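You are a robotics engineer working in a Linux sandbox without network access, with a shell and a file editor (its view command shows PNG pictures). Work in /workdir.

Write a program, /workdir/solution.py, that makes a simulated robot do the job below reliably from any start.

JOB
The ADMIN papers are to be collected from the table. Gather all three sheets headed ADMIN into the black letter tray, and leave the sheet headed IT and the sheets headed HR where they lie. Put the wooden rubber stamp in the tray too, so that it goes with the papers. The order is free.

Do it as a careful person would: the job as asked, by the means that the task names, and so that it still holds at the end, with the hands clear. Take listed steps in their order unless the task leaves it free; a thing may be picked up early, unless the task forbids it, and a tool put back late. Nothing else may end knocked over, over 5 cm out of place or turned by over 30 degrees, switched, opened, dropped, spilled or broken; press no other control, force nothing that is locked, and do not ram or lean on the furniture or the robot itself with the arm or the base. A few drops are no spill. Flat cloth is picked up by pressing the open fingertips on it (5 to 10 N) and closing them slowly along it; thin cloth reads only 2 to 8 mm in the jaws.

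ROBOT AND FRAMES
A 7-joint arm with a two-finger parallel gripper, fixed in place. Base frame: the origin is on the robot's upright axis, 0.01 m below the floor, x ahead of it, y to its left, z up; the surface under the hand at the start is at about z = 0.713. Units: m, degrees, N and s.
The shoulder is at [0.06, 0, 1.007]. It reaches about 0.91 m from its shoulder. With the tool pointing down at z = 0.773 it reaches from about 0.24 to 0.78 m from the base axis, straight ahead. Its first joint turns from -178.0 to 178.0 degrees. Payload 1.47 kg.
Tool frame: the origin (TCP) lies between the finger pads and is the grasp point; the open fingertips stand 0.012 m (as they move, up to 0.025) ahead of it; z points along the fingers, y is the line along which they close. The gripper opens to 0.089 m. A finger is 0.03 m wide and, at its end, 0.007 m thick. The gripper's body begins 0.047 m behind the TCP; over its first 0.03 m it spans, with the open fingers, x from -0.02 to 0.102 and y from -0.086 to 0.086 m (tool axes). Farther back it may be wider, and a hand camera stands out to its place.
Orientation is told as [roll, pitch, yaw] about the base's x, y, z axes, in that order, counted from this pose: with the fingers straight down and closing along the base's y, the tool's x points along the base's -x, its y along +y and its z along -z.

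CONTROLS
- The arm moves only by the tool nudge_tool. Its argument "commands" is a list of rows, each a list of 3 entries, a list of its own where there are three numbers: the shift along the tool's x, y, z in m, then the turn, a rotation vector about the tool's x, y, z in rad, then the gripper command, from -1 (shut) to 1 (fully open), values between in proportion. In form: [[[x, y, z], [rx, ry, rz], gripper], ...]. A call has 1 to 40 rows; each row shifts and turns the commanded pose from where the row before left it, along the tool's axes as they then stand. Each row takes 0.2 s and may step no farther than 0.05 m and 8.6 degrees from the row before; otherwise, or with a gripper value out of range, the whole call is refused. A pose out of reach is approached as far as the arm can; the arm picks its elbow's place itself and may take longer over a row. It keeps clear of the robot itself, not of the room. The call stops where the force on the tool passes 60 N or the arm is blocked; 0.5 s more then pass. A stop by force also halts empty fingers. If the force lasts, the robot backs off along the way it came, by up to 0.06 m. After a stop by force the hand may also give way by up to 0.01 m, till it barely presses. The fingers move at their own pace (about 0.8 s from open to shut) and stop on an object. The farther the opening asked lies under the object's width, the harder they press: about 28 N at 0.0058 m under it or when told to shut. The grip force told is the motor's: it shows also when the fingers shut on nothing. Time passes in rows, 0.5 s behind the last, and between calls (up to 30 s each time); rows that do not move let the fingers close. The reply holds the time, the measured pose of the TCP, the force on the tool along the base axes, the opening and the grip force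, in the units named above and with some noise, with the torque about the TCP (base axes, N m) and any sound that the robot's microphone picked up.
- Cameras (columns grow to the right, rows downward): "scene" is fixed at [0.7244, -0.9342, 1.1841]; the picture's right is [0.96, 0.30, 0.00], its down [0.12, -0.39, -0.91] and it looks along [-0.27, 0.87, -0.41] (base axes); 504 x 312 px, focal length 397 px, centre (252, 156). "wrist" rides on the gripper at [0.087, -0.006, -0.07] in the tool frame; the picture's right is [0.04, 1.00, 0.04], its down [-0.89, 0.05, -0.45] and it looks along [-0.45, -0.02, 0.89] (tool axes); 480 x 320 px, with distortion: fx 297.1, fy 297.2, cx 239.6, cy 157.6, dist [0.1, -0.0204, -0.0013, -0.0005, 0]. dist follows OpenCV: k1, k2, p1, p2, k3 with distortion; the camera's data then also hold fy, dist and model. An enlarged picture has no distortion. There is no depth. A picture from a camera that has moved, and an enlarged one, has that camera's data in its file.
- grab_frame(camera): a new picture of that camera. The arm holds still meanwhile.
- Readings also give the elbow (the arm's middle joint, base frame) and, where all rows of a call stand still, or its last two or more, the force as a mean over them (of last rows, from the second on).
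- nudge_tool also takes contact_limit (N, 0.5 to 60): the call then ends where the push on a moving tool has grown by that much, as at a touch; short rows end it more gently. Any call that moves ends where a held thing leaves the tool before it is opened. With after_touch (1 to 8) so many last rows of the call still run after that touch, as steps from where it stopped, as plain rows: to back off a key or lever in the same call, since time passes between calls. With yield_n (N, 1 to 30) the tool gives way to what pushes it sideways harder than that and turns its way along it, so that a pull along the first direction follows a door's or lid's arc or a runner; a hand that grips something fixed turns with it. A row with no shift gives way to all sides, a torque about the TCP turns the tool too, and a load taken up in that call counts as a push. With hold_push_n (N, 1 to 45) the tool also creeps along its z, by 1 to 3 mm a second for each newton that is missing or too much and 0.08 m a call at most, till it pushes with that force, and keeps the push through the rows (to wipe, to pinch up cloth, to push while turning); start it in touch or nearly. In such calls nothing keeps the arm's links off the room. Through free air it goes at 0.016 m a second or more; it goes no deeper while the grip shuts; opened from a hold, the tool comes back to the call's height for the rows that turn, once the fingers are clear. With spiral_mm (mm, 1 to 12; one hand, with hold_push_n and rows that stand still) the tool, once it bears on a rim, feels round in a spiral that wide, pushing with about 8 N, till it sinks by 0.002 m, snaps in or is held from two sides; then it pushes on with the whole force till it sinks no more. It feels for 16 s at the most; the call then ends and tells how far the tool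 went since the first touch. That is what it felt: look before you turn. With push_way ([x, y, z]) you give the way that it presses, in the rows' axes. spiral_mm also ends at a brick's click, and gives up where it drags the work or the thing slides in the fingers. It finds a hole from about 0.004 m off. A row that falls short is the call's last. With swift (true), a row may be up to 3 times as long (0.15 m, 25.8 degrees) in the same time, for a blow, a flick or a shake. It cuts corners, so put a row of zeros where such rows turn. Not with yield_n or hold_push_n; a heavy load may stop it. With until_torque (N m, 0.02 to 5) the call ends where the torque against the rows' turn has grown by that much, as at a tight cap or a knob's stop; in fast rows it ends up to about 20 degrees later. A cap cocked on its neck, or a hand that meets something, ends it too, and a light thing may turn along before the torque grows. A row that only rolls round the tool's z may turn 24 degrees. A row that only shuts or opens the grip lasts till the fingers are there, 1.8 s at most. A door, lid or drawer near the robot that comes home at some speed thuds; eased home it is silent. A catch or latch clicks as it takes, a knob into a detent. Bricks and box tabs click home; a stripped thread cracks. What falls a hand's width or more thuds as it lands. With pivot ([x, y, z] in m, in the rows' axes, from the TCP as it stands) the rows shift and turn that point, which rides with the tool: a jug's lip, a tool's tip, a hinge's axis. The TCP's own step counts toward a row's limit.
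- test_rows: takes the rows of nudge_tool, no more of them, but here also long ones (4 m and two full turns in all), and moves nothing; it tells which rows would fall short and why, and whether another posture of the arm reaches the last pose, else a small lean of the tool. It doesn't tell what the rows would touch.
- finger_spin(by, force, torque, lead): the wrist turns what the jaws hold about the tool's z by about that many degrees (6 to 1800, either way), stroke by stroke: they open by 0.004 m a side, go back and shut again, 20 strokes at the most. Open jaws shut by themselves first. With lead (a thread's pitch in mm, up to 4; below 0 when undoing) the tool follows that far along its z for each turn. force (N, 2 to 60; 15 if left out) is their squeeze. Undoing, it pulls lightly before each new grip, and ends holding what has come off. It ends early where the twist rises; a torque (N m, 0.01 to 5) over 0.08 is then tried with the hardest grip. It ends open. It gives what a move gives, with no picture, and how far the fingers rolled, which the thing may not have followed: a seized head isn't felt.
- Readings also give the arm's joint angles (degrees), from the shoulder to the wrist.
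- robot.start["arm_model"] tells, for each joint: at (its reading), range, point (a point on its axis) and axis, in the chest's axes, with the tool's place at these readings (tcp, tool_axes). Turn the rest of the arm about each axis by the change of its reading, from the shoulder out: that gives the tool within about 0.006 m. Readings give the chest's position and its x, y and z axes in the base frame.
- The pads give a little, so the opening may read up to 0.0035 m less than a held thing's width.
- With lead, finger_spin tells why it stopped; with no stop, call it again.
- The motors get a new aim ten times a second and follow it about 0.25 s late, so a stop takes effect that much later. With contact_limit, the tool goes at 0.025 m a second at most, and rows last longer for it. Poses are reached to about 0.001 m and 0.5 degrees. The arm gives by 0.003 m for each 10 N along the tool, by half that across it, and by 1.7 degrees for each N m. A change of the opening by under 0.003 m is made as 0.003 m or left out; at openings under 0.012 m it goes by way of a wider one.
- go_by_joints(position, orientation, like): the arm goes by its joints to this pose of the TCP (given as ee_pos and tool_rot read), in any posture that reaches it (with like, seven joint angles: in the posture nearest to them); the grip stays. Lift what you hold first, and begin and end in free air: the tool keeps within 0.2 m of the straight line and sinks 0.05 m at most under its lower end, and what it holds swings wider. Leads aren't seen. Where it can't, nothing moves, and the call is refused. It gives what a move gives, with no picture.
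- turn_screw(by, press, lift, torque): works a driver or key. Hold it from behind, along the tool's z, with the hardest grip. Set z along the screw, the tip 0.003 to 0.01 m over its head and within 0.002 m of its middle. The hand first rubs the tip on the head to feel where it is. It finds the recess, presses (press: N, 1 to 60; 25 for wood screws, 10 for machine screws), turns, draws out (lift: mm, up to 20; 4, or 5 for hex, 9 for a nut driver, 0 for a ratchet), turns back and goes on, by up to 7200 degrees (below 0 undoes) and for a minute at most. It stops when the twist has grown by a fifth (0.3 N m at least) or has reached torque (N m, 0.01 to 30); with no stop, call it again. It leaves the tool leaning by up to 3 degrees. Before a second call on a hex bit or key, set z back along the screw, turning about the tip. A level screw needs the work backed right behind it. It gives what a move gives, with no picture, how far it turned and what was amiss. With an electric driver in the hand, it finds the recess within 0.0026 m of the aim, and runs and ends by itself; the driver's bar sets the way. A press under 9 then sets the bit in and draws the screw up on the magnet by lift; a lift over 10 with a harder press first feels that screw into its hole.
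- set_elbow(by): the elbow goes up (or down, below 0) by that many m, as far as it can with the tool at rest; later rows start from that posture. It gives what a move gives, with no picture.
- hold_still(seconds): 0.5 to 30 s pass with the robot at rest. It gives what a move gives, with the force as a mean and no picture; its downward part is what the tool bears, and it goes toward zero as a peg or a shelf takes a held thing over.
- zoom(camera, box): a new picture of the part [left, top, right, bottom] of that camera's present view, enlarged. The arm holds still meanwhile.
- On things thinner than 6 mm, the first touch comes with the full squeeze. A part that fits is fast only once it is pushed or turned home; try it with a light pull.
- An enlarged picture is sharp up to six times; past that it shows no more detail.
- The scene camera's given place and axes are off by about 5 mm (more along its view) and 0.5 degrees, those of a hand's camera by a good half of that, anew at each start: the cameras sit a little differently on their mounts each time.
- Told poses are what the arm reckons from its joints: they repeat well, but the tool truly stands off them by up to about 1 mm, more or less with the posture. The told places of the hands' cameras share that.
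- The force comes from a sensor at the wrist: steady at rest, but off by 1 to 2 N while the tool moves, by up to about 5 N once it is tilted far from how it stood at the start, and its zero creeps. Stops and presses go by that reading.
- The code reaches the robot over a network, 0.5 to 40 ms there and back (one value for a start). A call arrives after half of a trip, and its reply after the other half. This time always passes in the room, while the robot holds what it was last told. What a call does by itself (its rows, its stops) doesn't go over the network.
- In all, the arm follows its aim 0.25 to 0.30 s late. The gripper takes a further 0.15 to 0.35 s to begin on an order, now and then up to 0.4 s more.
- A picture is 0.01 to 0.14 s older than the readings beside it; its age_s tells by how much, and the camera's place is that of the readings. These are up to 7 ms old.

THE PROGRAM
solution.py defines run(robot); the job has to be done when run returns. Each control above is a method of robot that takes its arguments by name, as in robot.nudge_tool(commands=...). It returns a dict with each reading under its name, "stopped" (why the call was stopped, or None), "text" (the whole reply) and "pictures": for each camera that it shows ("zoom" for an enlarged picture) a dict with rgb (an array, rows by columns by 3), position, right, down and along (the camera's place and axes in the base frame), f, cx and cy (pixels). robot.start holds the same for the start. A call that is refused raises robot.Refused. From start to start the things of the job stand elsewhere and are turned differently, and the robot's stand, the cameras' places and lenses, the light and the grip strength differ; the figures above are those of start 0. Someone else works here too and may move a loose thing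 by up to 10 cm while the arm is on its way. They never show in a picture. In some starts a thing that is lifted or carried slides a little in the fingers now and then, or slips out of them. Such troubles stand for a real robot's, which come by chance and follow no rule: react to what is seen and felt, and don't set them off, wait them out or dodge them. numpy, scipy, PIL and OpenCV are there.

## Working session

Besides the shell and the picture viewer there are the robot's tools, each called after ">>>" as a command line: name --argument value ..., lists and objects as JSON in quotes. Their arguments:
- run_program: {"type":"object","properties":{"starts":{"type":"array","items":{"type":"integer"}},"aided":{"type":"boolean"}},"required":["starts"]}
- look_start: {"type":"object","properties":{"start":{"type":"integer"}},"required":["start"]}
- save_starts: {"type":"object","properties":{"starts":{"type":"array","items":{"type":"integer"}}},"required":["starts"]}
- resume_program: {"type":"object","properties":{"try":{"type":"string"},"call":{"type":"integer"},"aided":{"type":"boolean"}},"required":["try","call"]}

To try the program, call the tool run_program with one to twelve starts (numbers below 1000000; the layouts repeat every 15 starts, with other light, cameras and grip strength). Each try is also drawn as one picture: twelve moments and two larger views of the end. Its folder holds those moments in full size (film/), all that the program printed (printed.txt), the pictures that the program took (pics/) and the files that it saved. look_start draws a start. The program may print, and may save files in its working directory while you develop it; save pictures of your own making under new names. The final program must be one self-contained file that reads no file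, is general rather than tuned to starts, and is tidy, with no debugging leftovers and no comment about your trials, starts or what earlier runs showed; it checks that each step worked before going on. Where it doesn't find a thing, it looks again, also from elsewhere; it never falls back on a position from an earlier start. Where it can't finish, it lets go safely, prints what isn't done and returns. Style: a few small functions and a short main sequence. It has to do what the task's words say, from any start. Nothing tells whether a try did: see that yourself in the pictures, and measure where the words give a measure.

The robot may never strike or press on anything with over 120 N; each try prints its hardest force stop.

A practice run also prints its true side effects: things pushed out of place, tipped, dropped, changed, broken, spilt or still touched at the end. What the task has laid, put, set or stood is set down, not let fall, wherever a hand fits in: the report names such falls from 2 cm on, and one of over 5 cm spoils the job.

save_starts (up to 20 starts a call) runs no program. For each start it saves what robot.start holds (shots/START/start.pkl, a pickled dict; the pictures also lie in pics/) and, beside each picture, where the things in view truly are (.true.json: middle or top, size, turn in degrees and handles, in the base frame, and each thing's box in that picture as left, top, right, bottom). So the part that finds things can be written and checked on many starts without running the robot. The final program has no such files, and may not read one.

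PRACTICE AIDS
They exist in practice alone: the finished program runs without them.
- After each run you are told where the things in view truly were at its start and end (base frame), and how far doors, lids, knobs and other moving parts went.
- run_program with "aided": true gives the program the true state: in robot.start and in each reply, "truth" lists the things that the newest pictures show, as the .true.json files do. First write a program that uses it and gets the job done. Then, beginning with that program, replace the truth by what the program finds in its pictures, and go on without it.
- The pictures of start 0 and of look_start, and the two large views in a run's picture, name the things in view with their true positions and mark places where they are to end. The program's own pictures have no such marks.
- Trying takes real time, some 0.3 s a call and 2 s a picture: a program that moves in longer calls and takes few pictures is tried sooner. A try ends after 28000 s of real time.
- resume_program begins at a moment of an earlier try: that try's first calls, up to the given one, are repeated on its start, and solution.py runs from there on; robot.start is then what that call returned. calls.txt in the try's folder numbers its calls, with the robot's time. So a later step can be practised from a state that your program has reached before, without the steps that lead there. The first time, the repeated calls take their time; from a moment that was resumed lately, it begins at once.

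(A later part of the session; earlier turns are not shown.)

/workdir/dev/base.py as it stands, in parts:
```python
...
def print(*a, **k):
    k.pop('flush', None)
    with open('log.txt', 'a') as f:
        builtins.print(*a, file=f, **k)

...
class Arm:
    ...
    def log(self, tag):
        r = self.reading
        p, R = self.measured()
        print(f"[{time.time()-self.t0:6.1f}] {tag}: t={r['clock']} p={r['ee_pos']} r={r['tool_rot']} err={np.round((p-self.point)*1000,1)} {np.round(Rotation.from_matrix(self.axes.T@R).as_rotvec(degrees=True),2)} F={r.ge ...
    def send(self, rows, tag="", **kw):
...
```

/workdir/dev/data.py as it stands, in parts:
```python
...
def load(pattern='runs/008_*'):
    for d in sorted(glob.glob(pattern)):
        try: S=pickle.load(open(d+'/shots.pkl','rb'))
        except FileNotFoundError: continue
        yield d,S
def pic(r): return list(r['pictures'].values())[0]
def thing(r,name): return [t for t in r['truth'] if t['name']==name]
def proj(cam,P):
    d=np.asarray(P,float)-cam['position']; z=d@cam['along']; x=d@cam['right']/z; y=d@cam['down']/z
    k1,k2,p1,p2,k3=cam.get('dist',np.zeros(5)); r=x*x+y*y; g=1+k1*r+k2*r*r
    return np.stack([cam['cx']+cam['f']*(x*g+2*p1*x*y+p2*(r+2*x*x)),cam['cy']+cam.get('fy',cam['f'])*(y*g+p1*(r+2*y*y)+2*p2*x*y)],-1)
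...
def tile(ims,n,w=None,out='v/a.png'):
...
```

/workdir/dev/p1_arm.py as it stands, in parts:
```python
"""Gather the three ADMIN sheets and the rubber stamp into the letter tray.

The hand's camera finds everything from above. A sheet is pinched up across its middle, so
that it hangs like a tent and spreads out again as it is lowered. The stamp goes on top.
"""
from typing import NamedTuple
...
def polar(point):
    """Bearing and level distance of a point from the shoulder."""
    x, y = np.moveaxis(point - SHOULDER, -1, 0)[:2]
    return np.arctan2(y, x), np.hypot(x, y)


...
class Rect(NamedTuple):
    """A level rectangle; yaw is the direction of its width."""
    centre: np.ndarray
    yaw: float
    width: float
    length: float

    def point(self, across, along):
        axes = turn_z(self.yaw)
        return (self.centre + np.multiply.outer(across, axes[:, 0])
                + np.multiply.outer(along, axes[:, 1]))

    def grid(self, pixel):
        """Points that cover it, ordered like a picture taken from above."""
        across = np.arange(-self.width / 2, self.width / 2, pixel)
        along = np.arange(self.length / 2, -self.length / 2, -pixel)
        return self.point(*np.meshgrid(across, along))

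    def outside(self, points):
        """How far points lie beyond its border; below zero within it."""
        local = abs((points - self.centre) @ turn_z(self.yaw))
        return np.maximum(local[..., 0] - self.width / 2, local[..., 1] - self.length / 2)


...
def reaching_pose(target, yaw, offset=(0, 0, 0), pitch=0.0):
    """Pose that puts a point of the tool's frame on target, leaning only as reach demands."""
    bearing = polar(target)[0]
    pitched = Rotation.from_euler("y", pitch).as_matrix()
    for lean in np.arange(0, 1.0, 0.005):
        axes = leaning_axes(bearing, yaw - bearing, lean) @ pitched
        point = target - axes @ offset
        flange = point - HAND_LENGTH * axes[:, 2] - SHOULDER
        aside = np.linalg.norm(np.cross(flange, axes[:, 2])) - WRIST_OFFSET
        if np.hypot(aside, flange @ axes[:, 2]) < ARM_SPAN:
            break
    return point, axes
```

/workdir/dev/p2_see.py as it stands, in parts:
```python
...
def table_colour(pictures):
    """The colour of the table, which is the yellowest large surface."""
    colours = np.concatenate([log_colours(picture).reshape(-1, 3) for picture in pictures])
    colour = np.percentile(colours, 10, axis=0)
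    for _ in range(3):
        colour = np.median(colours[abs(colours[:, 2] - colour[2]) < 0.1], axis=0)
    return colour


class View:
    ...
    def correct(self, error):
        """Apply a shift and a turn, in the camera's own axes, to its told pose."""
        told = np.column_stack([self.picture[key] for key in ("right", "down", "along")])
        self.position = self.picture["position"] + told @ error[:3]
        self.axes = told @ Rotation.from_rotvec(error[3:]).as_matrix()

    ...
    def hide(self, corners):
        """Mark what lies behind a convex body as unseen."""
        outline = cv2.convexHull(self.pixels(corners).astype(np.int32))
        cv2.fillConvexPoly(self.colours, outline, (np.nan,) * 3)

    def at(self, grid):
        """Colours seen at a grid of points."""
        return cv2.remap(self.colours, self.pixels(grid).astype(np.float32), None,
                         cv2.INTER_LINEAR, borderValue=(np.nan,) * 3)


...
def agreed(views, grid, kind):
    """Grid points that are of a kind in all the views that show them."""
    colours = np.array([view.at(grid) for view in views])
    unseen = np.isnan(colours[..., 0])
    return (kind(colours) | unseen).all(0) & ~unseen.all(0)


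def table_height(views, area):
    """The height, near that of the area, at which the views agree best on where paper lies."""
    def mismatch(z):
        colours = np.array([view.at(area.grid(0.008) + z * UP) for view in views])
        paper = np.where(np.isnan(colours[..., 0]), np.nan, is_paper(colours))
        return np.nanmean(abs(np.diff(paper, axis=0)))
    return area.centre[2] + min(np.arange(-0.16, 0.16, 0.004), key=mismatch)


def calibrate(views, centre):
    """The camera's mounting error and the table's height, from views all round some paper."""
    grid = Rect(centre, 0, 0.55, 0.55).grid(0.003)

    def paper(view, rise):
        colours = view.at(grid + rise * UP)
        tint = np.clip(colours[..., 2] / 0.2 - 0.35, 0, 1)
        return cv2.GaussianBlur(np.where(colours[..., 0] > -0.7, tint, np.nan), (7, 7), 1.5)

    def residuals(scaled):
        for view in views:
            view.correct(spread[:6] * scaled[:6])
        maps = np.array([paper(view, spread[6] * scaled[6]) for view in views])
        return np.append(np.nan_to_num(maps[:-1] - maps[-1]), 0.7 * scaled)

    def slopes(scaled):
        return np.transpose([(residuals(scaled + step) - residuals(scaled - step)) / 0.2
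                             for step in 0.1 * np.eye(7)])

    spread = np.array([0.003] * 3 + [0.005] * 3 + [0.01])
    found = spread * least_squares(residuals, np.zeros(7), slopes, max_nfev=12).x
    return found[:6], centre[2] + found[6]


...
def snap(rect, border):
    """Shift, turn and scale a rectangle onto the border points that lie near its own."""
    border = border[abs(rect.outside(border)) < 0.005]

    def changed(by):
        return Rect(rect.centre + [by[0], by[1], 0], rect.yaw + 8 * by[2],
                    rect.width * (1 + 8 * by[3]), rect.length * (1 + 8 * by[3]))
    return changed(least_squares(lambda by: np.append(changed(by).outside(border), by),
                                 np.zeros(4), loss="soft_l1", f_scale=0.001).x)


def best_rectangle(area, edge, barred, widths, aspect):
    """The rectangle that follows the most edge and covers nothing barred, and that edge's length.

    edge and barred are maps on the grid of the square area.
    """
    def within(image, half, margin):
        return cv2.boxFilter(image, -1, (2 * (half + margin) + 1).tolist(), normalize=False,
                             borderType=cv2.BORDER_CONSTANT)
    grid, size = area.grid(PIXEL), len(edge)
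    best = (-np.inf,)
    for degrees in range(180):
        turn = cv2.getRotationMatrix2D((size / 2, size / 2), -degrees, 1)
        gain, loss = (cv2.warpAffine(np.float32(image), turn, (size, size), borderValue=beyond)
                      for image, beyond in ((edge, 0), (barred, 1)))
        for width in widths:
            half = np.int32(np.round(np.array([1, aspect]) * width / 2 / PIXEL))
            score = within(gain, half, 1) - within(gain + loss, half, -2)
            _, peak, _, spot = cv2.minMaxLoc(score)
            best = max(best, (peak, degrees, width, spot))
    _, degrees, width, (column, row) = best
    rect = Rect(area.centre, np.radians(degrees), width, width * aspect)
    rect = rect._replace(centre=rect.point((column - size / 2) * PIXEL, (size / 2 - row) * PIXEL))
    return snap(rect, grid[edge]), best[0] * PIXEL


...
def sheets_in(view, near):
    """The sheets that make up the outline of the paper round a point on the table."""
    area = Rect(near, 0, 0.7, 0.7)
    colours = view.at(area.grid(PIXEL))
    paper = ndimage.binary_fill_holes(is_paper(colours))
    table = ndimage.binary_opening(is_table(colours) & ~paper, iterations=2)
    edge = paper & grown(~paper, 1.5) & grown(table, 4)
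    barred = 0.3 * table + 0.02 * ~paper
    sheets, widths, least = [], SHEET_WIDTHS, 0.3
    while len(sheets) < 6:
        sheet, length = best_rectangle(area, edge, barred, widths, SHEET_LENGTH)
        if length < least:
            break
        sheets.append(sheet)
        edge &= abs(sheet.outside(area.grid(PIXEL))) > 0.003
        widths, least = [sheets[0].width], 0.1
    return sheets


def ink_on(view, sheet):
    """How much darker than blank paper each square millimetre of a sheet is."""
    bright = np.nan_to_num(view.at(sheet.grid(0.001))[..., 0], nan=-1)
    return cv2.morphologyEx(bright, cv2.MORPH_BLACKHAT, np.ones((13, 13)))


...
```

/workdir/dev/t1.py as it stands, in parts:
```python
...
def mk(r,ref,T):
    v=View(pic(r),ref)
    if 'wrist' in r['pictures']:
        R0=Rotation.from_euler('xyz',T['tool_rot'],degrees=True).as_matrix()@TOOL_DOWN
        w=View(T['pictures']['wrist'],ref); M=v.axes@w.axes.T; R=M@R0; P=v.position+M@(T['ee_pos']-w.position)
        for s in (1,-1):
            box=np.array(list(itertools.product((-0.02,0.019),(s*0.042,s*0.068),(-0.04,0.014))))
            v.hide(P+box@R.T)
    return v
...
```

```bash
cd /workdir && cat > dev/main.py <<'E'
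"""Gather the three ADMIN sheets and the rubber stamp into the letter tray.

The hand's camera finds everything from above. A sheet is pinched up across its middle, so
that it hangs like a tent and spreads out again as it is lowered. The stamp goes on top.
"""
from itertools import product
from typing import NamedTuple

import cv2
import numpy as np
from scipy import ndimage
from scipy.optimize import least_squares
from scipy.spatial.transform import Rotation

UP = np.array([0.0, 0.0, 1.0])
TOOL_DOWN = np.diag([-1.0, 1.0, -1.0])

# The robot (m).
SHOULDER = np.array([0.06, 0.0, 1.007])
ARM_SPAN, HAND_LENGTH, WRIST_OFFSET, REACH = 0.643, 0.247, 0.076, 0.88
FULL_OPEN, TIP_LENGTH = 0.089, 0.025

# The things: plausible widths (m), and proportions as multiples of the width.
SHEET_COUNT = 3
SHEET_WIDTHS, SHEET_LENGTH = np.arange(0.18, 0.245, 0.004), 1.414
TRAY_WIDTHS, TRAY_LENGTH, TRAY_HEIGHT = np.arange(0.20, 0.33, 0.004), 1.35, 0.255

# Handling: openings of the jaws, and heights over the table (m).
GRASP_OPEN, EMPTY, ONE_SHEET = 0.06, 0.0006, 0.0027
TRAVEL_HEIGHT, KNOB_HEIGHT, LOW_GRASP, STAMP_LIFT = 0.28, 0.056, 0.028, 0.11

PIXEL = 0.002  # m, of the maps in which outlines are fitted
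ATTEMPTS = 6


class Setback(Exception):
    """A step did not go as it should."""


# ---------------------------------------------------------------- geometry

def turn_z(angle):
    return Rotation.from_rotvec(angle * UP).as_matrix()


def polar(point):
    """Bearing and level distance of a point from the shoulder."""
    x, y, _ = point - SHOULDER
    return np.arctan2(y, x), np.hypot(x, y)


def from_polar(bearing, distance, z):
    return at_height(SHOULDER + distance * turn_z(bearing)[:, 0], z)


def at_height(point, z):
    return np.array([point[0], point[1], z])


def apart(one, other):
    return np.linalg.norm((one - other)[:2])


class Rect(NamedTuple):
    """A level rectangle; yaw is the direction of its width."""
    centre: np.ndarray
    yaw: float
    width: float
    length: float

    def point(self, across, along):
        axes = turn_z(self.yaw)
        return (self.centre + np.multiply.outer(across, axes[:, 0])
                + np.multiply.outer(along, axes[:, 1]))

    def grid(self, pixel):
        """Points that cover it, ordered like a picture taken from above."""
        across = np.arange(-self.width / 2, self.width / 2, pixel)
        along = np.arange(self.length / 2, -self.length / 2, -pixel)
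        return self.point(*np.meshgrid(across, along))

    def outside(self, points):
        """How far points lie beyond its border; below zero within it."""
        local = abs((points - self.centre) @ turn_z(self.yaw))
        return np.maximum(local[..., 0] - self.width / 2, local[..., 1] - self.length / 2)

    def hand_yaw(self):
        """The yaw at which the jaws close along its length, with the camera on the far side."""
        least = polar(self.centre)[0] + np.pi / 2
        return least + (self.yaw - least) % np.pi


def reaching_pose(target, yaw, offset=(0, 0, 0), pitch=0.0):
    """Pose that puts a point of the tool's frame on target, leaning only as reach demands."""
    bearing = polar(target)[0]
    pitched = TOOL_DOWN @ Rotation.from_euler("y", pitch).as_matrix()
    for lean in np.arange(0, 1.0, 0.005):
        axes = Rotation.from_euler("ZYZ", [bearing, -lean, yaw - bearing]).as_matrix() @ pitched
        point = target - axes @ offset
        flange = point - HAND_LENGTH * axes[:, 2] - SHOULDER
        aside = np.linalg.norm(np.cross(flange, axes[:, 2])) - WRIST_OFFSET
        if np.hypot(aside, flange @ axes[:, 2]) < ARM_SPAN:
            break
    return point, axes


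def polar_pose(point, axes):
    """A pose as bearing, distance, height, roll and two tilts, all told from the shoulder."""
    bearing, distance = polar(point)
    roll, *tilts = Rotation.from_matrix(turn_z(-bearing) @ axes @ TOOL_DOWN).as_euler("zxy")
    return np.array([bearing, distance, point[2], roll % (2 * np.pi), *tilts])


# ---------------------------------------------------------------- the arm

class Arm:
    """The robot, with the pose and the opening that it was last told."""

    def __init__(self, robot):
        self.robot, self.reading = robot, robot.start
        self.point, self.axes = self.measured()
        self.opening = FULL_OPEN

    def measured(self):
        turn = Rotation.from_euler("xyz", self.reading["tool_rot"], degrees=True)
        return np.array(self.reading["ee_pos"]), turn.as_matrix() @ TOOL_DOWN

    def holds(self):
        return self.opening == 0 and self.reading["opening"] > EMPTY

    def row_to(self, point, axes, opening):
        shift = self.axes.T @ (point - self.point)
        turn = Rotation.from_matrix(self.axes.T @ axes).as_rotvec()
        self.point, self.axes, self.opening = point, axes, opening
        return [shift.tolist(), turn.tolist(), float(2 * opening / FULL_OPEN - 1)]

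    def send(self, rows, **options):
        """Run rows; where the tool stays short of their end, go on from where it is."""
        for first in range(0, len(rows), 40):
            self.reading = self.robot.nudge_tool(commands=rows[first:first + 40], **options)
            if self.reading["stopped"]:
                break
        point, axes = self.measured()
        self.point = np.where(abs(point - self.point) > 0.003, point, self.point)
        if Rotation.from_matrix(axes.T @ self.axes).magnitude() > 0.025:
            self.axes = axes

    def rows_to(self, point, axes, step):
        """Rows that lead round the shoulder to a pose, within the range of the wrist's roll."""
        start, end = polar_pose(self.point, self.axes), polar_pose(point, axes)
        roll = np.pi - np.radians(self.reading["joint angles"][6])
        start[3] += 2 * np.pi * np.round((roll - start[3]) / (2 * np.pi))
        change = end - start
        length = np.linalg.norm(change[:3] * [max(start[1], end[1]), 1, 1])
        turn = abs(change[0]) + abs(change[3]) + np.linalg.norm(change[4:])
        rows = []
        for pose in np.linspace(start, end, int(max(length / step, turn / 0.14)) + 2)[1:]:
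            turned = turn_z(pose[0]) @ Rotation.from_euler("zxy", pose[3:]).as_matrix()
            rows.append(self.row_to(from_polar(*pose[:3]), turned @ TOOL_DOWN, self.opening))
        return rows

    def move(self, point, axes, step=0.03):
        """Go to a pose through free air, with whatever the jaws were shut on."""
        self.send(self.rows_to(point, axes, step))
        if self.opening == 0 and not self.holds():
            raise Setback("the jaws are empty")
        if np.linalg.norm(self.point - point) > 0.015:
            raise Setback(f"the arm stopped short: {self.reading['stopped']}")

    def rise(self, z):
        """Go up to a height at least, without turning."""
        if self.point[2] < z - 0.01:
            bearing, _, _, roll, *_ = polar_pose(self.point, self.axes)
            self.move(*reaching_pose(at_height(self.point, z), bearing + roll), step=0.025)

    def swing(self, point, axes):
        """Go to a high pose by the joints, which keeps the elbow up."""
        bearing, _, _, roll, *_ = np.degrees(polar_pose(point, axes)).tolist()
        angles = Rotation.from_matrix(axes @ TOOL_DOWN).as_euler("xyz", degrees=True)
        try:
            self.reading = self.robot.go_by_joints(
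                position=point.tolist(), orientation=angles.tolist(),
                like=[bearing, 10, 0, 80, 0, 70, 180 - roll])
            self.point, self.axes = self.measured() if self.reading["stopped"] else (point, axes)
        except self.robot.Refused:
            self.send(self.rows_to(point, axes, 0.04))

    def feel_down(self, z):
        """Sink gently to a height, and tell whether a touch ended that early."""
        self.send(self.rows_to(at_height(self.point, z), self.axes, 0.003), contact_limit=3)
        return bool(self.reading["stopped"])

    def jaws(self, opening, rows=1, **options):
        openings = np.linspace(self.opening, opening, rows + 1)[1:]
        self.send([self.row_to(self.point, self.axes, each) for each in openings], **options)


# ---------------------------------------------------------------- pictures

class View:
    """A picture with its camera.

    Its colours are brightness, redness and blueness, on a logarithmic scale and told against
    a reference, which is the table's colour. They are NaN where nothing is seen.
    """

    def __init__(self, picture, reference=0.0):
        smooth = cv2.GaussianBlur(np.float32(picture["rgb"]), (0, 0), 0.8)
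        red, green, blue = np.moveaxis(np.log(smooth + 4), -1, 0)
        self.colours = np.dstack([green, red - green, blue - (red + green) / 2])
        self.colours -= reference
        self.picture = picture
        self.correct(np.zeros(6))

    def correct(self, error):
        """Apply a shift and a turn, in the camera's own axes, to its told pose."""
        told = np.column_stack([self.picture[key] for key in ("right", "down", "along")])
        self.position = self.picture["position"] + told @ error[:3]
        self.axes = told @ Rotation.from_rotvec(error[3:]).as_matrix()
        return self

    def pixels(self, points):
        local = (points - self.position) @ self.axes
        x, y = np.clip(np.moveaxis(local, -1, 0)[:2] / np.maximum(local[..., 2], 1e-3), -1.5, 1.5)
        k1, k2, p1, p2, k3 = self.picture.get("dist", np.zeros(5))
        r2 = x * x + y * y
        gain = 1 + r2 * (k1 + r2 * (k2 + r2 * k3))
        u = x * gain + 2 * p1 * x * y + p2 * (r2 + 2 * x * x)
        v = y * gain + 2 * p2 * x * y + p1 * (r2 + 2 * y * y)
        focal = [self.picture["f"], self.picture.get("fy", self.picture["f"])]
        return np.stack([u, v], -1) * focal + [self.picture["cx"], self.picture["cy"]]

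    def hide(self, corners):
        """Mark what lies behind a convex body as unseen."""
        outline = cv2.convexHull(np.int32(self.pixels(corners)))
        cv2.fillConvexPoly(self.colours, outline, (np.nan,) * 3)

    def at(self, grid):
        """Colours seen at a grid of points."""
        return cv2.remap(self.colours, np.float32(self.pixels(grid)), None,
                         cv2.INTER_LINEAR, borderValue=(np.nan,) * 3)


def table_colour(views):
    """The colour of the table, which is the yellowest large surface."""
    colours = np.concatenate([view.colours.reshape(-1, 3) for view in views])
    colour = np.nanpercentile(colours, 10, axis=0)
    for _ in range(3):
        colour = np.median(colours[abs(colours[:, 2] - colour[2]) < 0.1], axis=0)
    return colour


def is_table(colours):
    return (colours[..., 0] > -0.8) & (abs(colours[..., 1]) < 0.07) & (abs(colours[..., 2]) < 0.15)


def is_paper(colours):
    return (colours[..., 0] > -0.6) & (colours[..., 2] > 0.17)


def is_black(colours):
    return colours[..., 0] < -0.9


def is_wood(colours):
    bright, red, blue = np.moveaxis(colours, -1, 0)
    return (bright > -1.3) & (red > 0.09) & (red < 0.5) & (blue < 0.15)


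def is_clutter(colours):
    return ~(is_table(colours) | is_paper(colours) | is_wood(colours))


def agreed(views, grid, kind, least=1):
    """Grid points that are of a kind in all the views that show them."""
    colours = np.array([view.at(grid) for view in views])
    unseen = np.isnan(colours[..., 0])
    return (kind(colours) | unseen).all(0) & ((~unseen).sum(0) >= least)


def table_height(views, area):
    """The height, near that of the area, at which the views agree best on where paper lies."""
    def mismatch(z):
        colours = np.array([view.at(area.grid(0.008) + z * UP) for view in views])
        paper = np.where(np.isnan(colours[..., 0]), np.nan, is_paper(colours))
        return np.nanmean(abs(np.diff(paper, axis=0)))
    return area.centre[2] + min(np.arange(-0.16, 0.16, 0.004), key=mismatch)


def calibrate(views, centre):
    """The camera's mounting error and the table's height, from views all round some paper."""
    grid = Rect(centre, 0, 0.55, 0.55).grid(0.003)
    spread = np.array([0.003] * 3 + [0.005] * 3 + [0.01])

    def paper(view, errors):
        colours = view.correct(errors[:6]).at(grid + errors[6] * UP)
        tint = np.clip(colours[..., 2] / 0.2 - 0.35, 0, 1)
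        return cv2.GaussianBlur(np.where(colours[..., 0] > -0.7, tint, np.nan), (7, 7), 1.5)

    def residuals(scaled):
        maps = np.array([paper(view, spread * scaled) for view in views])
        return np.append(np.nan_to_num(maps[:-1] - maps[-1]), 0.7 * scaled)

    def slopes(scaled):
        return np.transpose([(residuals(scaled + step) - residuals(scaled - step)) / 0.2
                             for step in 0.1 * np.eye(7)])

    found = spread * least_squares(residuals, np.zeros(7), slopes, max_nfev=12).x
    return found[:6], centre[2] + found[6]


# ---------------------------------------------------------------- shapes

def grown(mask, pixels):
    return ndimage.distance_transform_edt(~mask) <= pixels if mask.any() else mask


def shrunk(mask, pixels):
    return ~grown(~mask, pixels)


def patches(mask):
    """The connected parts of a map, the largest first."""
    labels, count = ndimage.label(mask)
    return sorted((labels == label + 1 for label in range(count)), key=np.sum, reverse=True)


def hull(mask):
    filled = np.uint8(mask)
    if mask.any():
        cv2.fillConvexPoly(filled, cv2.convexHull(cv2.findNonZero(filled)), 1)
    return filled > 0


def snap(rect, border):
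    """Shift, turn and scale a rectangle onto the border points that lie near its own."""
    border = border[abs(rect.outside(border)) < 0.005]

    def changed(by):
        return Rect(rect.centre + [by[0], by[1], 0], rect.yaw + 8 * by[2],
                    rect.width * (1 + 8 * by[3]), rect.length * (1 + 8 * by[3]))
    return changed(least_squares(lambda by: np.append(changed(by).outside(border), by),
                                 np.zeros(4), loss="soft_l1", f_scale=0.001).x)


def best_rectangle(area, edge, barred, widths, aspect):
    """The rectangle that follows the most edge and covers nothing barred, and that edge's length.

    edge and barred are maps on the grid of the square area.
    """
    def within(image, half, margin):
        return cv2.boxFilter(image, -1, (2 * (half + margin) + 1).tolist(), normalize=False,
                             borderType=cv2.BORDER_CONSTANT)
    size, best = len(edge), (-np.inf,)
    for degrees in range(180):
        turn = cv2.getRotationMatrix2D((size / 2, size / 2), -degrees, 1)
        gain, loss = (cv2.warpAffine(np.float32(image), turn, (size, size), borderValue=beyond)
                      for image, beyond in ((edge, 0), (barred, 1)))
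        for width in widths:
            half = np.int32(np.round(np.array([1, aspect]) * width / 2 / PIXEL))
            _, peak, _, spot = cv2.minMaxLoc(within(gain, half, 1) - within(gain + loss, half, -2))
            best = max(best, (peak, degrees, width, spot))
    peak, degrees, width, (column, row) = best
    rect = Rect(area.centre, np.radians(degrees), width, width * aspect)
    rect = rect._replace(centre=rect.point((column - size / 2) * PIXEL, (size / 2 - row) * PIXEL))
    return snap(rect, area.grid(PIXEL)[edge]), peak * PIXEL


def tray_in(view, near):
    """The rim of the tray round a point on the table, or None."""
    rim = 0.065
    area = Rect(near + rim * UP, 0, 0.7, 0.7)
    colours = view.at(area.grid(PIXEL))
    black = shrunk(grown(is_black(colours), 4), 4)
    table = is_table(colours) & ~black
    edge = black & grown(~black, 1.5) & grown(table, 4)
    rect, length = best_rectangle(area, edge, shrunk(table, 15), TRAY_WIDTHS, TRAY_LENGTH)
    if length < 0.45:
        return None
    above = view.position[2] - near[2]
    scale = above / (above - rim + TRAY_HEIGHT * rect.width)
    return Rect(view.position + scale * (rect.centre - view.position), rect.yaw,
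                scale * rect.width, scale * rect.length)


def sheets_in(view, near):
    """The sheets that make up the outline of the paper round a point on the table."""
    area = Rect(near, 0, 0.7, 0.7)
    colours = view.at(area.grid(PIXEL))
    paper = ndimage.binary_fill_holes(is_paper(colours))
    table = ndimage.binary_opening(is_table(colours) & ~paper, iterations=2)
    edge = paper & grown(~paper, 1.5) & grown(table, 4)
    barred = 0.3 * table + 0.02 * ~paper
    sheets, widths, least = [], SHEET_WIDTHS, 0.3
    while len(sheets) < 6:
        sheet, length = best_rectangle(area, edge, barred, widths, SHEET_LENGTH)
        if length < least:
            break
        sheets.append(sheet)
        edge &= abs(sheet.outside(area.grid(PIXEL))) > 0.003
        widths, least = [sheets[0].width], 0.1
    return sheets


def wood_in(view, near):
    """A grid at half the stamp's height round a point on the table, and its patch of wood."""
    grid = Rect(near + 0.03 * UP, 0, 0.3, 0.3).grid(0.001)
    wood = grown(shrunk(grown(is_wood(view.at(grid)), 1.5), 4), 2.5)
    return grid, next((patch for patch in patches(wood) if 1000 < patch.sum() < 5000), None)


def stamp_in(view, near):
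    """The stamp's knob in a view from above, with the stamp's axis if it lies, or None."""
    grid, patch = wood_in(view, near)
    if patch is None:
        return None
    middle = grid[patch].mean(0)
    if patch.sum() > 0.86 * hull(patch).sum():  # it stands, so its neck doesn't show
        return Rect(at_height(middle, near[2] + KNOB_HEIGHT), None, 0.03, 0.03)
    knob = grid[ndimage.maximum_position(ndimage.distance_transform_edt(patch))]
    x, y, _ = middle - knob
    return Rect(at_height(knob, near[2] + LOW_GRASP), np.arctan2(y, x), 0.03, 0.03)


# ---------------------------------------------------------------- print

def ink_on(view, sheet):
    """How much darker than blank paper each square millimetre of a sheet is."""
    bright = view.at(sheet.grid(0.001))[..., 0]
    ink = cv2.morphologyEx(np.nan_to_num(bright, nan=-1), cv2.MORPH_BLACKHAT, np.ones((13, 13)))
    return np.minimum(ink, 0.5) * ~np.isnan(bright)


def strokes(ink):
    return cv2.GaussianBlur(ink, (0, 0), 1.2) - cv2.GaussianBlur(ink, (0, 0), 8)


def heading_match(ink, word):
    """How well, up to 1, a word in capitals matches the writing at either end of a sheet."""
    letters = cv2.putText(np.zeros((100, 400), np.uint8), word, (10, 80),
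                          cv2.FONT_HERSHEY_SIMPLEX, 2.5, 1)
    letters = np.float32(letters[ndimage.find_objects(letters)[0]])
    ends = strokes(np.pad(np.hstack([ink[4:70], np.rot90(ink, 2)[4:70]]), 10))

    def match(width, height, slant):
        scaled = cv2.resize(letters, (width, height), interpolation=cv2.INTER_AREA)
        model = strokes(ndimage.rotate(np.pad(scaled, [(9, 9), (4, 4)]), slant, reshape=False))
        energy = cv2.matchTemplate(ends ** 2, np.ones_like(model), cv2.TM_CCORR) + 0.05
        overlap = cv2.matchTemplate(ends, model / np.linalg.norm(model), cv2.TM_CCORR)
        return np.max(overlap / np.sqrt(energy))
    return max(match(*form) for form in product(range(57, 87, 3), (16, 20), range(-12, 13, 4)))


def covered(ink):
    """Print along the long edges: only that of a sheet on top of this one reaches there."""
    marks = np.maximum(ink[20:-20] - 0.1, 0)
    return max(marks[:, 3:8].mean(), marks[:, -8:-3].mean())


def print_shift(before, after):
    """How far the print on a sheet has moved between two maps of its ink."""
    overlap = cv2.matchTemplate(np.pad(strokes(before), 100), strokes(after), cv2.TM_CCORR)
    return np.linalg.norm(np.subtract(cv2.minMaxLoc(overlap)[3], 100)) * 0.001


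# ---------------------------------------------------------------- looking

class Desk:
    """Looks at the table, and keeps its height and where things were last seen on it."""

    def __init__(self, arm):
        camera = arm.robot.start["pictures"]["wrist"]
        self.arm = arm
        self.lens = arm.axes.T @ (camera["position"] - arm.point)
        self.gaze = arm.axes.T @ (camera["along"] - 0.07 * camera["down"])
        self.colour, self.error = np.zeros(3), np.zeros(6)
        self.z = arm.point[2] - 0.33  # rough, until it is measured
        self.overview, self.last_seen = [], {}

    def area(self, height=0.0):
        return Rect(np.array([0.45, 0, self.z + height]), 0, 1.1, 1.9)

    def glance(self):
        """A view from where the hand is, without its fingers."""
        arm = self.arm
        picture = arm.robot.grab_frame(camera="wrist")["pictures"]["wrist"]
        view = View(picture, self.colour).correct(self.error)
        tip = 0.014 if arm.opening == FULL_OPEN else TIP_LENGTH
        for side in (1, -1):
            sideways = side * (arm.opening / 2 + np.array([-0.003, 0.024]))
            finger = np.array(list(product((-0.02, 0.019), sideways, (-0.04, tip))))
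            view.hide(arm.point + finger @ arm.axes.T)
        return view

    def look(self, spot, distance, roll=None, slant=0.0):
        """A view of a spot on the table, from straight above unless a slant is given."""
        bearing, radius = polar(spot)
        roll = roll or (np.pi if radius > 0.42 else np.pi / 2)
        pitch = np.arctan2(-self.gaze[0], self.gaze[2]) + slant
        self.arm.swing(*reaching_pose(at_height(spot, self.z), bearing + roll,
                                      self.lens + distance * self.gaze, pitch))
        return self.glance()

    def close_up(self, view, sheet):
        """An enlarged view of a sheet that is in the present view."""
        pixels = view.pixels(sheet.grid(0.005)).reshape(-1, 2)
        size = np.array(view.colours.shape[1::-1])
        half = size * min((np.ptp(pixels, axis=0) / size).max() * 0.55, 0.5)
        middle = np.clip(pixels.mean(0), half, size - half)
        box = np.int32([*(middle - half), *(middle + half)]).tolist()
        picture = self.arm.robot.zoom(camera="wrist", box=box)["pictures"]["zoom"]
        return View(picture).correct(self.error)

    def survey(self, bearings):
        self.overview = [self.look(from_polar(bearing, 0.57, self.z), 0.68, slant=0.15)
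                         for bearing in np.radians(bearings)]

    def measure(self):
        """Learn the table's colour and height, and how the camera truly sits on the hand."""
        self.arm.rise(self.z + 0.43)
        self.survey(range(60, -81, -35))
        colour = table_colour(self.overview)
        self.colour += colour
        for view in self.overview:
            view.colours -= colour
        self.z = table_height(self.overview, self.area())
        paper = next(self.search(is_paper, 0.07), None)
        if paper is None:
            raise Setback("no paper is to be seen")
        views = [self.look(paper, 0.5, roll, -0.4) for roll in np.radians([60, 300])]
        self.error, self.z = calibrate(self.overview + views + [self.look(paper, 0.56)], paper)

    def spots(self, kind, radius):
        """Where the overview shows patches of a kind on the table, the nearest first."""
        grid = self.area().grid(0.004)
        table = hull(shrunk(agreed(self.overview, grid, is_table), 8))
        found = shrunk(grown(agreed(self.overview, grid, kind), 2), 2) & grown(table, 7)
        cores = patches(shrunk(ndimage.binary_fill_holes(found), radius / 0.004))
        spots = sorted((grid[core].mean(0) for core in cores), key=lambda spot: polar(spot)[1])
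        return [spot for spot in spots if polar(spot)[1] < REACH]

    def search(self, kind, radius):
        """Places to look for a thing: where it was, then those of the overview and of a new one."""
        if kind in self.last_seen:
            yield self.last_seen[kind]
        else:
            yield from self.spots(kind, radius)
        self.survey(range(-90, 91, 30))
        yield from self.spots(kind, radius)

    def find(self, name, kind, radius, distance, detect):
        """Search for a thing, and measure it from straight above."""
        for spot in self.search(kind, radius):
            for _ in range(3):
                spot = at_height(spot, self.z)
                thing = detect(self.look(spot, distance), spot)
                if thing is None:
                    break
                if apart(thing.centre, spot) < 0.02 + radius / 4:
                    self.last_seen[kind] = thing.centre
                    return thing
                spot = thing.centre
        raise Setback(f"no {name} is to be seen")

    def find_tray(self):
        return self.find("tray", is_black, 0.07, 0.57, tray_in)

    def find_stamp(self):
        return self.find("stamp", is_wood, 0.008, 0.42, stamp_in)

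    def find_sheet(self, tray):
        """The uppermost ADMIN sheet outside the tray, and the ink on it."""
        def uppermost(view, near):
            sheets = [sheet for sheet in sheets_in(view, near) if tray.outside(sheet.centre) > 0]
            read = [(sheet, ink_on(self.close_up(view, sheet), sheet)) for sheet in sheets]
            for sheet, ink in sorted(read, key=lambda pair: covered(pair[1])):
                if heading_match(ink, "ADMIN") > 0.58:
                    inks.append(ink)
                    return sheet
            return None
        inks = []
        return self.find("ADMIN sheet", is_paper, 0.07, 0.58, uppermost), inks[-1]

    def clear_yaw(self, knob):
        """The yaw that keeps the hand's camera farthest from the tall things round a point."""
        layers = [Rect(at_height(knob, self.z + height), 0, 0.5, 0.5).grid(0.006)
                  for height in np.arange(0.09, 0.25, 0.02)]
        tall = np.concatenate([grid[agreed(self.overview, grid, is_clutter, 2)] for grid in layers])

        def crowding(yaw):
            camera = knob - 0.1 * turn_z(yaw)[:, 0]
            return np.exp(-np.linalg.norm((tall - camera)[:, :2], axis=1) / 0.02).sum()
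        return min(polar(knob)[0] + np.radians([180, 150, 210, 120, 240, 90, 270]), key=crowding)

    def watch(self, tray):
        """A function that tells by the scene camera whether the tray has left its place since."""
        def colours():
            view = View(self.arm.robot.grab_frame(camera="scene")["pictures"]["scene"])
            return view.at(grid) - table_colour([view])

        def has_left():
            after = colours()
            bared = is_black(before) & is_table(after) & (after[..., 0] > before[..., 0] + 0.6)
            return shrunk(bared, 1).sum() > 0.005 * bared.size
        rim = tray.grid(PIXEL)
        grid = np.vstack([rim, rim + (self.z - tray.centre[2]) * UP])
        before = colours()
        return has_left


# ---------------------------------------------------------------- the job

def hover(arm, desk, point, yaw):
    """Come down to a point from above, with the jaws ready to grasp."""
    arm.swing(*reaching_pose(at_height(point, desk.z + TRAVEL_HEIGHT + 0.03), yaw))
    arm.opening = GRASP_OPEN
    arm.move(*reaching_pose(point, yaw))


def let_go(arm, desk):
    """Set down by touch whatever the jaws hold, and lift the open hand clear."""
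    if arm.holds():
        arm.feel_down(desk.z + LOW_GRASP)
    if arm.opening == 0:
        arm.jaws(GRASP_OPEN, 4)
    arm.rise(desk.z + TRAVEL_HEIGHT + 0.03)
    arm.jaws(FULL_OPEN)


def pinch_sheet(arm, desk, sheet, ink):
    hover(arm, desk, sheet.centre + 0.04 * UP, sheet.hand_yaw())
    if print_shift(ink, ink_on(desk.glance(), sheet)) > 0.012:
        raise Setback("the sheet has moved")
    if not arm.feel_down(desk.z):
        raise Setback("the fingers met nothing")
    arm.jaws(GRASP_OPEN, 3, hold_push_n=6)
    arm.jaws(0, 12, hold_push_n=6)
    arm.rise(desk.z + TRAVEL_HEIGHT)


def spread_sheet(arm, desk, place, heights):
    """Lower a hanging sheet through some heights, with its lowest part over a place's middle."""
    for height in heights:
        hang = np.clip(height - 0.04, TIP_LENGTH, 0.13)
        target = at_height(place.centre, desk.z + height - hang)
        arm.move(*reaching_pose(target, place.hand_yaw(), hang * UP),
                 step=0.03 if height > 0.16 else 0.015)


def file_sheet(arm, desk):
    """Move the uppermost ADMIN sheet into the tray."""
    tray = desk.find_tray()
    tray_has_left = desk.watch(tray)
    sheet, ink = desk.find_sheet(tray)
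    pinch_sheet(arm, desk, sheet, ink)
    spread_sheet(arm, desk, tray, [TRAVEL_HEIGHT])
    place = sheet if tray_has_left() else tray
    spread_sheet(arm, desk, place, [TRAVEL_HEIGHT, 0.17, 0.036])
    arm.jaws(GRASP_OPEN + 0.01, 6)
    let_go(arm, desk)
    if place is sheet:
        raise Setback("the tray has moved")


def file_stamp(arm, desk):
    """Stand the stamp on the sheets, in the nearer half of the tray."""
    tray = desk.find_tray()
    tray_has_left = desk.watch(tray)
    stamp = desk.find_stamp()
    knob = stamp.centre
    if tray.outside(knob) < -0.01:
        return
    yaw = desk.clear_yaw(knob) if stamp.yaw is None else stamp.hand_yaw()
    hover(arm, desk, knob + 0.07 * UP, yaw)
    grid, patch = wood_in(desk.glance(), at_height(knob, desk.z))
    if patch is None or apart(grid[patch].mean(0), knob) > (0.015 if stamp.yaw is None else 0.05):
        raise Setback("the stamp has moved")
    arm.feel_down(knob[2])
    arm.jaws(0)
    arm.rise(desk.z + KNOB_HEIGHT + STAMP_LIFT)
    lifted = arm.point, arm.axes
    spot = min((tray.point(0, along) for along in (0.06, -0.06)), key=lambda end: polar(end)[1])
    yaw += polar(spot)[0] - polar(knob)[0]
    arm.move(*reaching_pose(at_height(spot, arm.point[2]), yaw))
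    if tray_has_left():
        arm.move(*lifted)
        raise Setback("the tray has moved")
    arm.move(*reaching_pose(at_height(spot, desk.z + KNOB_HEIGHT + 0.04), yaw), step=0.02)
    let_go(arm, desk)
    desk.last_seen[is_wood] = spot
    if tray.outside(desk.find_stamp().centre) > -0.01:
        raise Setback("the stamp is not in the tray")


def persist(step, arm, desk):
    """Try a step till it works, and tell whether it did."""
    for _ in range(ATTEMPTS):
        try:
            try:
                step(arm, desk)
                return True
            finally:
                let_go(arm, desk)
        except (Setback, arm.robot.Refused) as setback:
            print(f"Setback: {setback}.")
    return False


def run(robot):
    arm = Arm(robot)
    desk = Desk(arm)
    if not persist(lambda *_: desk.measure(), arm, desk):
        print("Not done: the papers were not found, so nothing is in the tray.")
        return
    for filed in range(SHEET_COUNT):
        if not persist(file_sheet, arm, desk):
            print(f"Not done: {SHEET_COUNT - filed} of the ADMIN sheets.")
            break
    if not persist(file_stamp, arm, desk):
        print("Not done: the rubber stamp.")
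E
cat > dev/t2.py <<'E'
import sys,time; sys.path.insert(0,'dev')
from data import *
from main import *
np.set_printoptions(precision=1,suppress=True,linewidth=200)
def mk(r,ref,T,opening=FULL_OPEN):
    v=View(pic(r),ref)
    if 'wrist' in r['pictures']:
        R0=Rotation.from_euler('xyz',T['tool_rot'],degrees=True).as_matrix()@TOOL_DOWN
        w=View(T['pictures']['wrist'],ref); M=v.axes@w.axes.T; R=M@R0; P=v.position+M@(T['ee_pos']-w.position)
        for s in (1,-1):
            box=np.array(list(product((-0.02,0.019),s*(opening/2+np.array([-0.003,0.024])),(-0.04,0.014 if opening==FULL_OPEN else 0.025))))
            v.hide(P+box@R.T)
    return v
class Fake:
    def __init__(s,T): s.start=T; s.q=[]
    def grab_frame(s,camera): return s.q.pop(0)
def desk_of(S):
    T=S[0][1]; desk=Desk(Arm(Fake(T))); desk.z=thing(T,'rubber stamp')[0]['foot_top_z'][0]
    desk.colour=table_colour([mk(r,0,T) for t,r in S if t=='survey'])
    desk.overview=[mk(r,desk.colour,T) for t,r in S if t=='survey']
    return T,desk
if __name__=='__main__':
  ims=[]
  for d,S in load():
    T,desk=desk_of(S); D=dict(S); t0=time.time()
    tt=thing(T,'tray')[0]; st=thing(T,'rubber stamp')[0]; dc=thing(T,'document')[1]
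    f=lambda L,c: [((s-c)[:2]*100) for s in L]
    print(d[-2:],'paper',*f(desk.spots(is_paper,0.07),dc['centre']),'tray',*f(desk.spots(is_black,0.07),tt['top']),'stamp',*f(desk.spots(is_wood,0.008),st['centre']),round(time.time()-t0,1))
    v=mk(D['stamp'],desk.colour,T); near=at_height(st['centre'],desk.z)
    g,p=wood_in(v,near); k=stamp_in(v,near)
    yaw=desk.clear_yaw(k.centre)
    tray=tray_in(mk(D['tray'],desk.colour,T),at_height(tt['top'],desk.z))
    desk.arm.robot.q=[D['scene'],D['sceneover']]
    print('    ',p.sum(),round(p.sum()/hull(p).sum(),2),(k.centre-st['handles'][0])*1000,round(np.degrees(yaw-polar(near)[0])),desk.watch(tray)())
    layers=[Rect(at_height(near, desk.z + h), 0, 0.5, 0.5).grid(0.002) for h in np.arange(0.09, 0.25, 0.02)]
    m=np.mean([agreed(desk.overview,g,is_clutter,2) for g in layers],0)**0.5
    m=np.uint8(np.dstack([m]*3)*255); c=-0.1*turn_z(yaw)[:,0]
    cv2.line(m,(125,125),(int(125+c[0]*500),int(125-c[1]*500)),(255,0,0),2)
    v=mk([r for t,r in S if t=='stamp'][0],0,T)
    ims+=[cv2.remap(v.picture['rgb'],np.float32(v.pixels(layers[0])),None,cv2.INTER_LINEAR),m]
  tile(ims,6)
E
python dev/t2.py
```

```text
15 paper [-0.1  0. ] tray stamp [-0.2 -0.2] 0.3
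     1483 0.94 [ 0.4  0.4 -1. ] 270 False
16 paper [ 0.1 -0. ] [14.9 57.5] tray [ 0.9 -2. ] stamp [ 0.  -0.3] [53.2  4.4] 0.3
     1759 0.95 [ 2.   0.2 -6. ] 90 False
18 paper [-0.2 -0.6] [36.5 10.5] tray stamp [-0.1 -0.5] 0.3
     1473 0.95 [-3.8 -4.9 -1. ] 89 False
19 paper [0.3 0.2] [ 8.6 57.9] [ 6.8 60.5] tray [ 2.7 -0.3] stamp [ 0.4 -0.4] [-32.3 118.8] 0.3
     2045 0.94 [ 3.  -1.2 -8. ] 150 False
20 paper [ 0. -0.] tray stamp [-0.2 -0.2] 0.3
     1530 0.95 [-0.3  0.1 -1. ] 270 False
21 paper [-0.3  0.2] tray [1.7 0.9] stamp [-0.4  0.3] 0.3
     1659 0.96 [-1.5  1.1 -7. ] 270 False
23 paper [-0.   0.6] [33.9  6. ] tray [ 2.1 -0.2] stamp [0.2 0.5] 0.3
     1549 0.95 [ 2.4  3.  -3. ] 150 False
24 paper [0.  0.6] tray [1.1 1. ] stamp [0.4 0. ] 0.3
     1908 0.95 [ 2.7  1.6 -6. ] 150 False
25 paper [-0.4  0.2] tray stamp [-0.6  0.1] 0.3
     2010 0.95 [ -2.1   2.3 -10. ] 90 False
26 paper [ 0.1 -0. ] [33.  -0.5] tray stamp [ 0.3 -0.2] 0.3
     1461 0.94 [ 1.5 -1.1  0. ] 90 False
27 paper [-0.2  0.5] tray stamp [0.2 0.3] [ 2.2 -0.3] 0.3
     1486 0.95 [ 0.3  4.6 -3. ] 271 False
28 paper [ 0.1 -0.5] tray [ 1.1 -2.1] stamp [-0.6 -0.7] 0.3
     1923 0.94 [-2.  -3.7 -9. ] 150 False
```

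View /workdir/v/a.png

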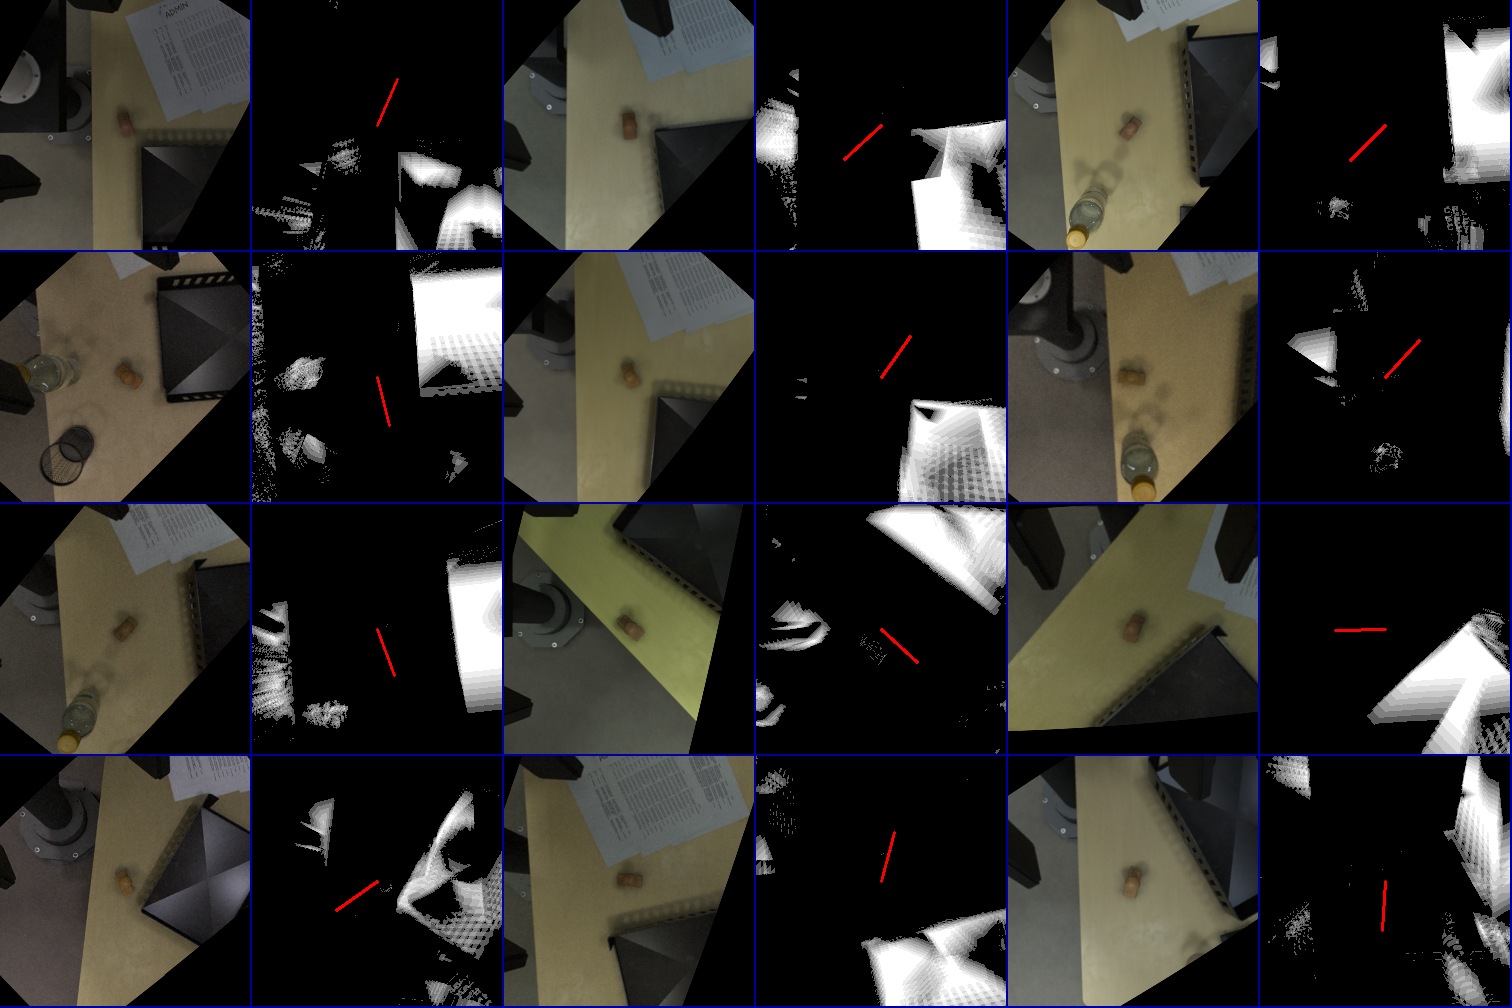

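```bash
cd /workdir && python - <<'E'
s=open('dev/main.py').read()
s=s.replace('''def agreed(views, grid, kind, least=1):
    """Grid points that are of a kind in all the views that show them."""
    colours = np.array([view.at(grid) for view in views])
    unseen = np.isnan(colours[..., 0])
    return (kind(colours) | unseen).all(0) & ((~unseen).sum(0) >= least)
''','''def agreed(views, grid, kind, share=0.5, least=1):
    """Grid points that are of a kind in some views at least, and in a share of all that see them."""
    colours = np.array([view.at(grid) for view in views])
    seen = ~np.isnan(colours[..., 0])
    return (kind(colours) & seen).sum(0) >= np.maximum(share * seen.sum(0), least)
''')
s=s.replace('''    def clear_yaw(self, knob):''','''    def clear_yaw(self, knob, tray):''')
s=s.replace('''        tall = np.concatenate([grid[agreed(self.overview, grid, is_clutter, 2)] for grid in layers])
''','''        grid = np.vstack(layers)
        tall = grid[shrunk(agreed(self.overview, grid, is_clutter, share=1, least=2), 1)]
        tall = tall[tray.outside(tall) > 0.04]
''')
s=s.replace("desk.clear_yaw(knob)","desk.clear_yaw(knob, tray)").replace('is_black, 0.07','is_black, 0.055')
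open('dev/main.py','w').write(s)
s=open('dev/t2.py').read()
s=s.replace("    yaw=desk.clear_yaw(k.centre)\n","").replace("    desk.arm.robot.q=","    yaw=desk.clear_yaw(k.centre,tray)\n    desk.arm.robot.q=").replace("agreed(desk.overview,g,is_clutter,2)","shrunk(agreed(desk.overview,g,is_clutter,1,2),3)&(tray.outside(g)>0.04)").replace('is_black,0.07','is_black,0.055')
s=s.replace("  ims=[]\n","  ims=[];bs=[]\n").replace("  tile(ims,6)","    g=desk.area().grid(0.005);bs.append(np.dstack([agreed(desk.overview,g,k) for k in (is_black,is_paper,is_table)])*1.0+agreed(desk.overview,g,is_wood)[...,None])\n  tile(ims,6,200);tile(bs,6,None,'v/b.png')")
open('dev/t2.py','w').write(s)
E
python dev/t2.py
```

```text
15 paper [ -8.6 -32. ] [ -7.6 -31.6] [0.1 0.1] tray [-0.4  0.5] stamp [-0.3 -0.3] [ 55.5 -13.5] [ 39.1 -45.6] 0.3
     1483 0.94 [ 0.4  0.4 -1. ] 240 False
16 paper [ 0.1 -0.1] [14.8 57.5] tray [ 1.8 -2.2] stamp [ 0.  -0.2] [53.2  4. ] 0.2
     1759 0.95 [ 2.   0.2 -6. ] 240 False
18 paper [ 0.1 -0.6] [36.7 10.7] tray [ 2.  -1.4] stamp [-0.3 -0.6] [45.1  9.1] [ 30. -20.] 0.3
     1473 0.95 [-3.8 -4.9 -1. ] 269 False
19 paper [0.4 0.2] [ 8.6 57.9] [ 6.8 60.5] tray [-54.6   7.2] [ 2.7 -1.2] stamp [-18.5  -4. ] [-7.4  3. ] [ 0.5 -0.5] [-32.3 118.8] 0.3
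     2045 0.94 [ 3.  -1.2 -8. ] 240 False
20 paper [ 0.  -0.1] tray [ 0.  -0.5] stamp [-0.1 -0.2] 0.3
     1530 0.95 [-0.3  0.1 -1. ] 180 False
21 paper [-0.3  0.2] tray [2.3 0.3] stamp [-0.4  0.3] [ -0.5 -18.7] 0.2
     1659 0.96 [-1.5  1.1 -7. ] 210 False
23 paper [-0.   0.7] [33.8  6.2] tray [ 3.3 -0.9] stamp [0.1 0.3] [-10.5 -21.2] [48.8 11.9] 0.3
     1549 0.95 [ 2.4  3.  -3. ] 240 False
24 paper [0.1 0.6] tray [1.1 1.2] stamp [0.4 0.2] 0.3
     1908 0.95 [ 2.7  1.6 -6. ] 180 False
25 paper [-0.4  0.2] tray [-0.1  1. ] stamp [-0.6  0.1] 0.2
     2010 0.95 [ -2.1   2.3 -10. ] 180 False
26 paper [ 0.1 -0. ] [32.9 -0.8] tray [ 1.2 -1.1] stamp [ 0.6 -0.1] 0.2
     1461 0.94 [ 1.5 -1.1  0. ] 240 False
27 paper [-0.   0.4] tray [ 3.  -0.2] stamp [0.2 0.3] [ -5.5 -55.9] 0.3
     1486 0.95 [ 0.3  4.6 -3. ] 181 False
28 paper [ 0.3 -0.5] [ -6.5 -37.6] [ -4.5 -36.7] tray [ 2.  -2.4] stamp [-0.1 -0.8] [57.5 33.2] 0.3
     1923 0.94 [-2.  -3.7 -9. ] 90 False
```

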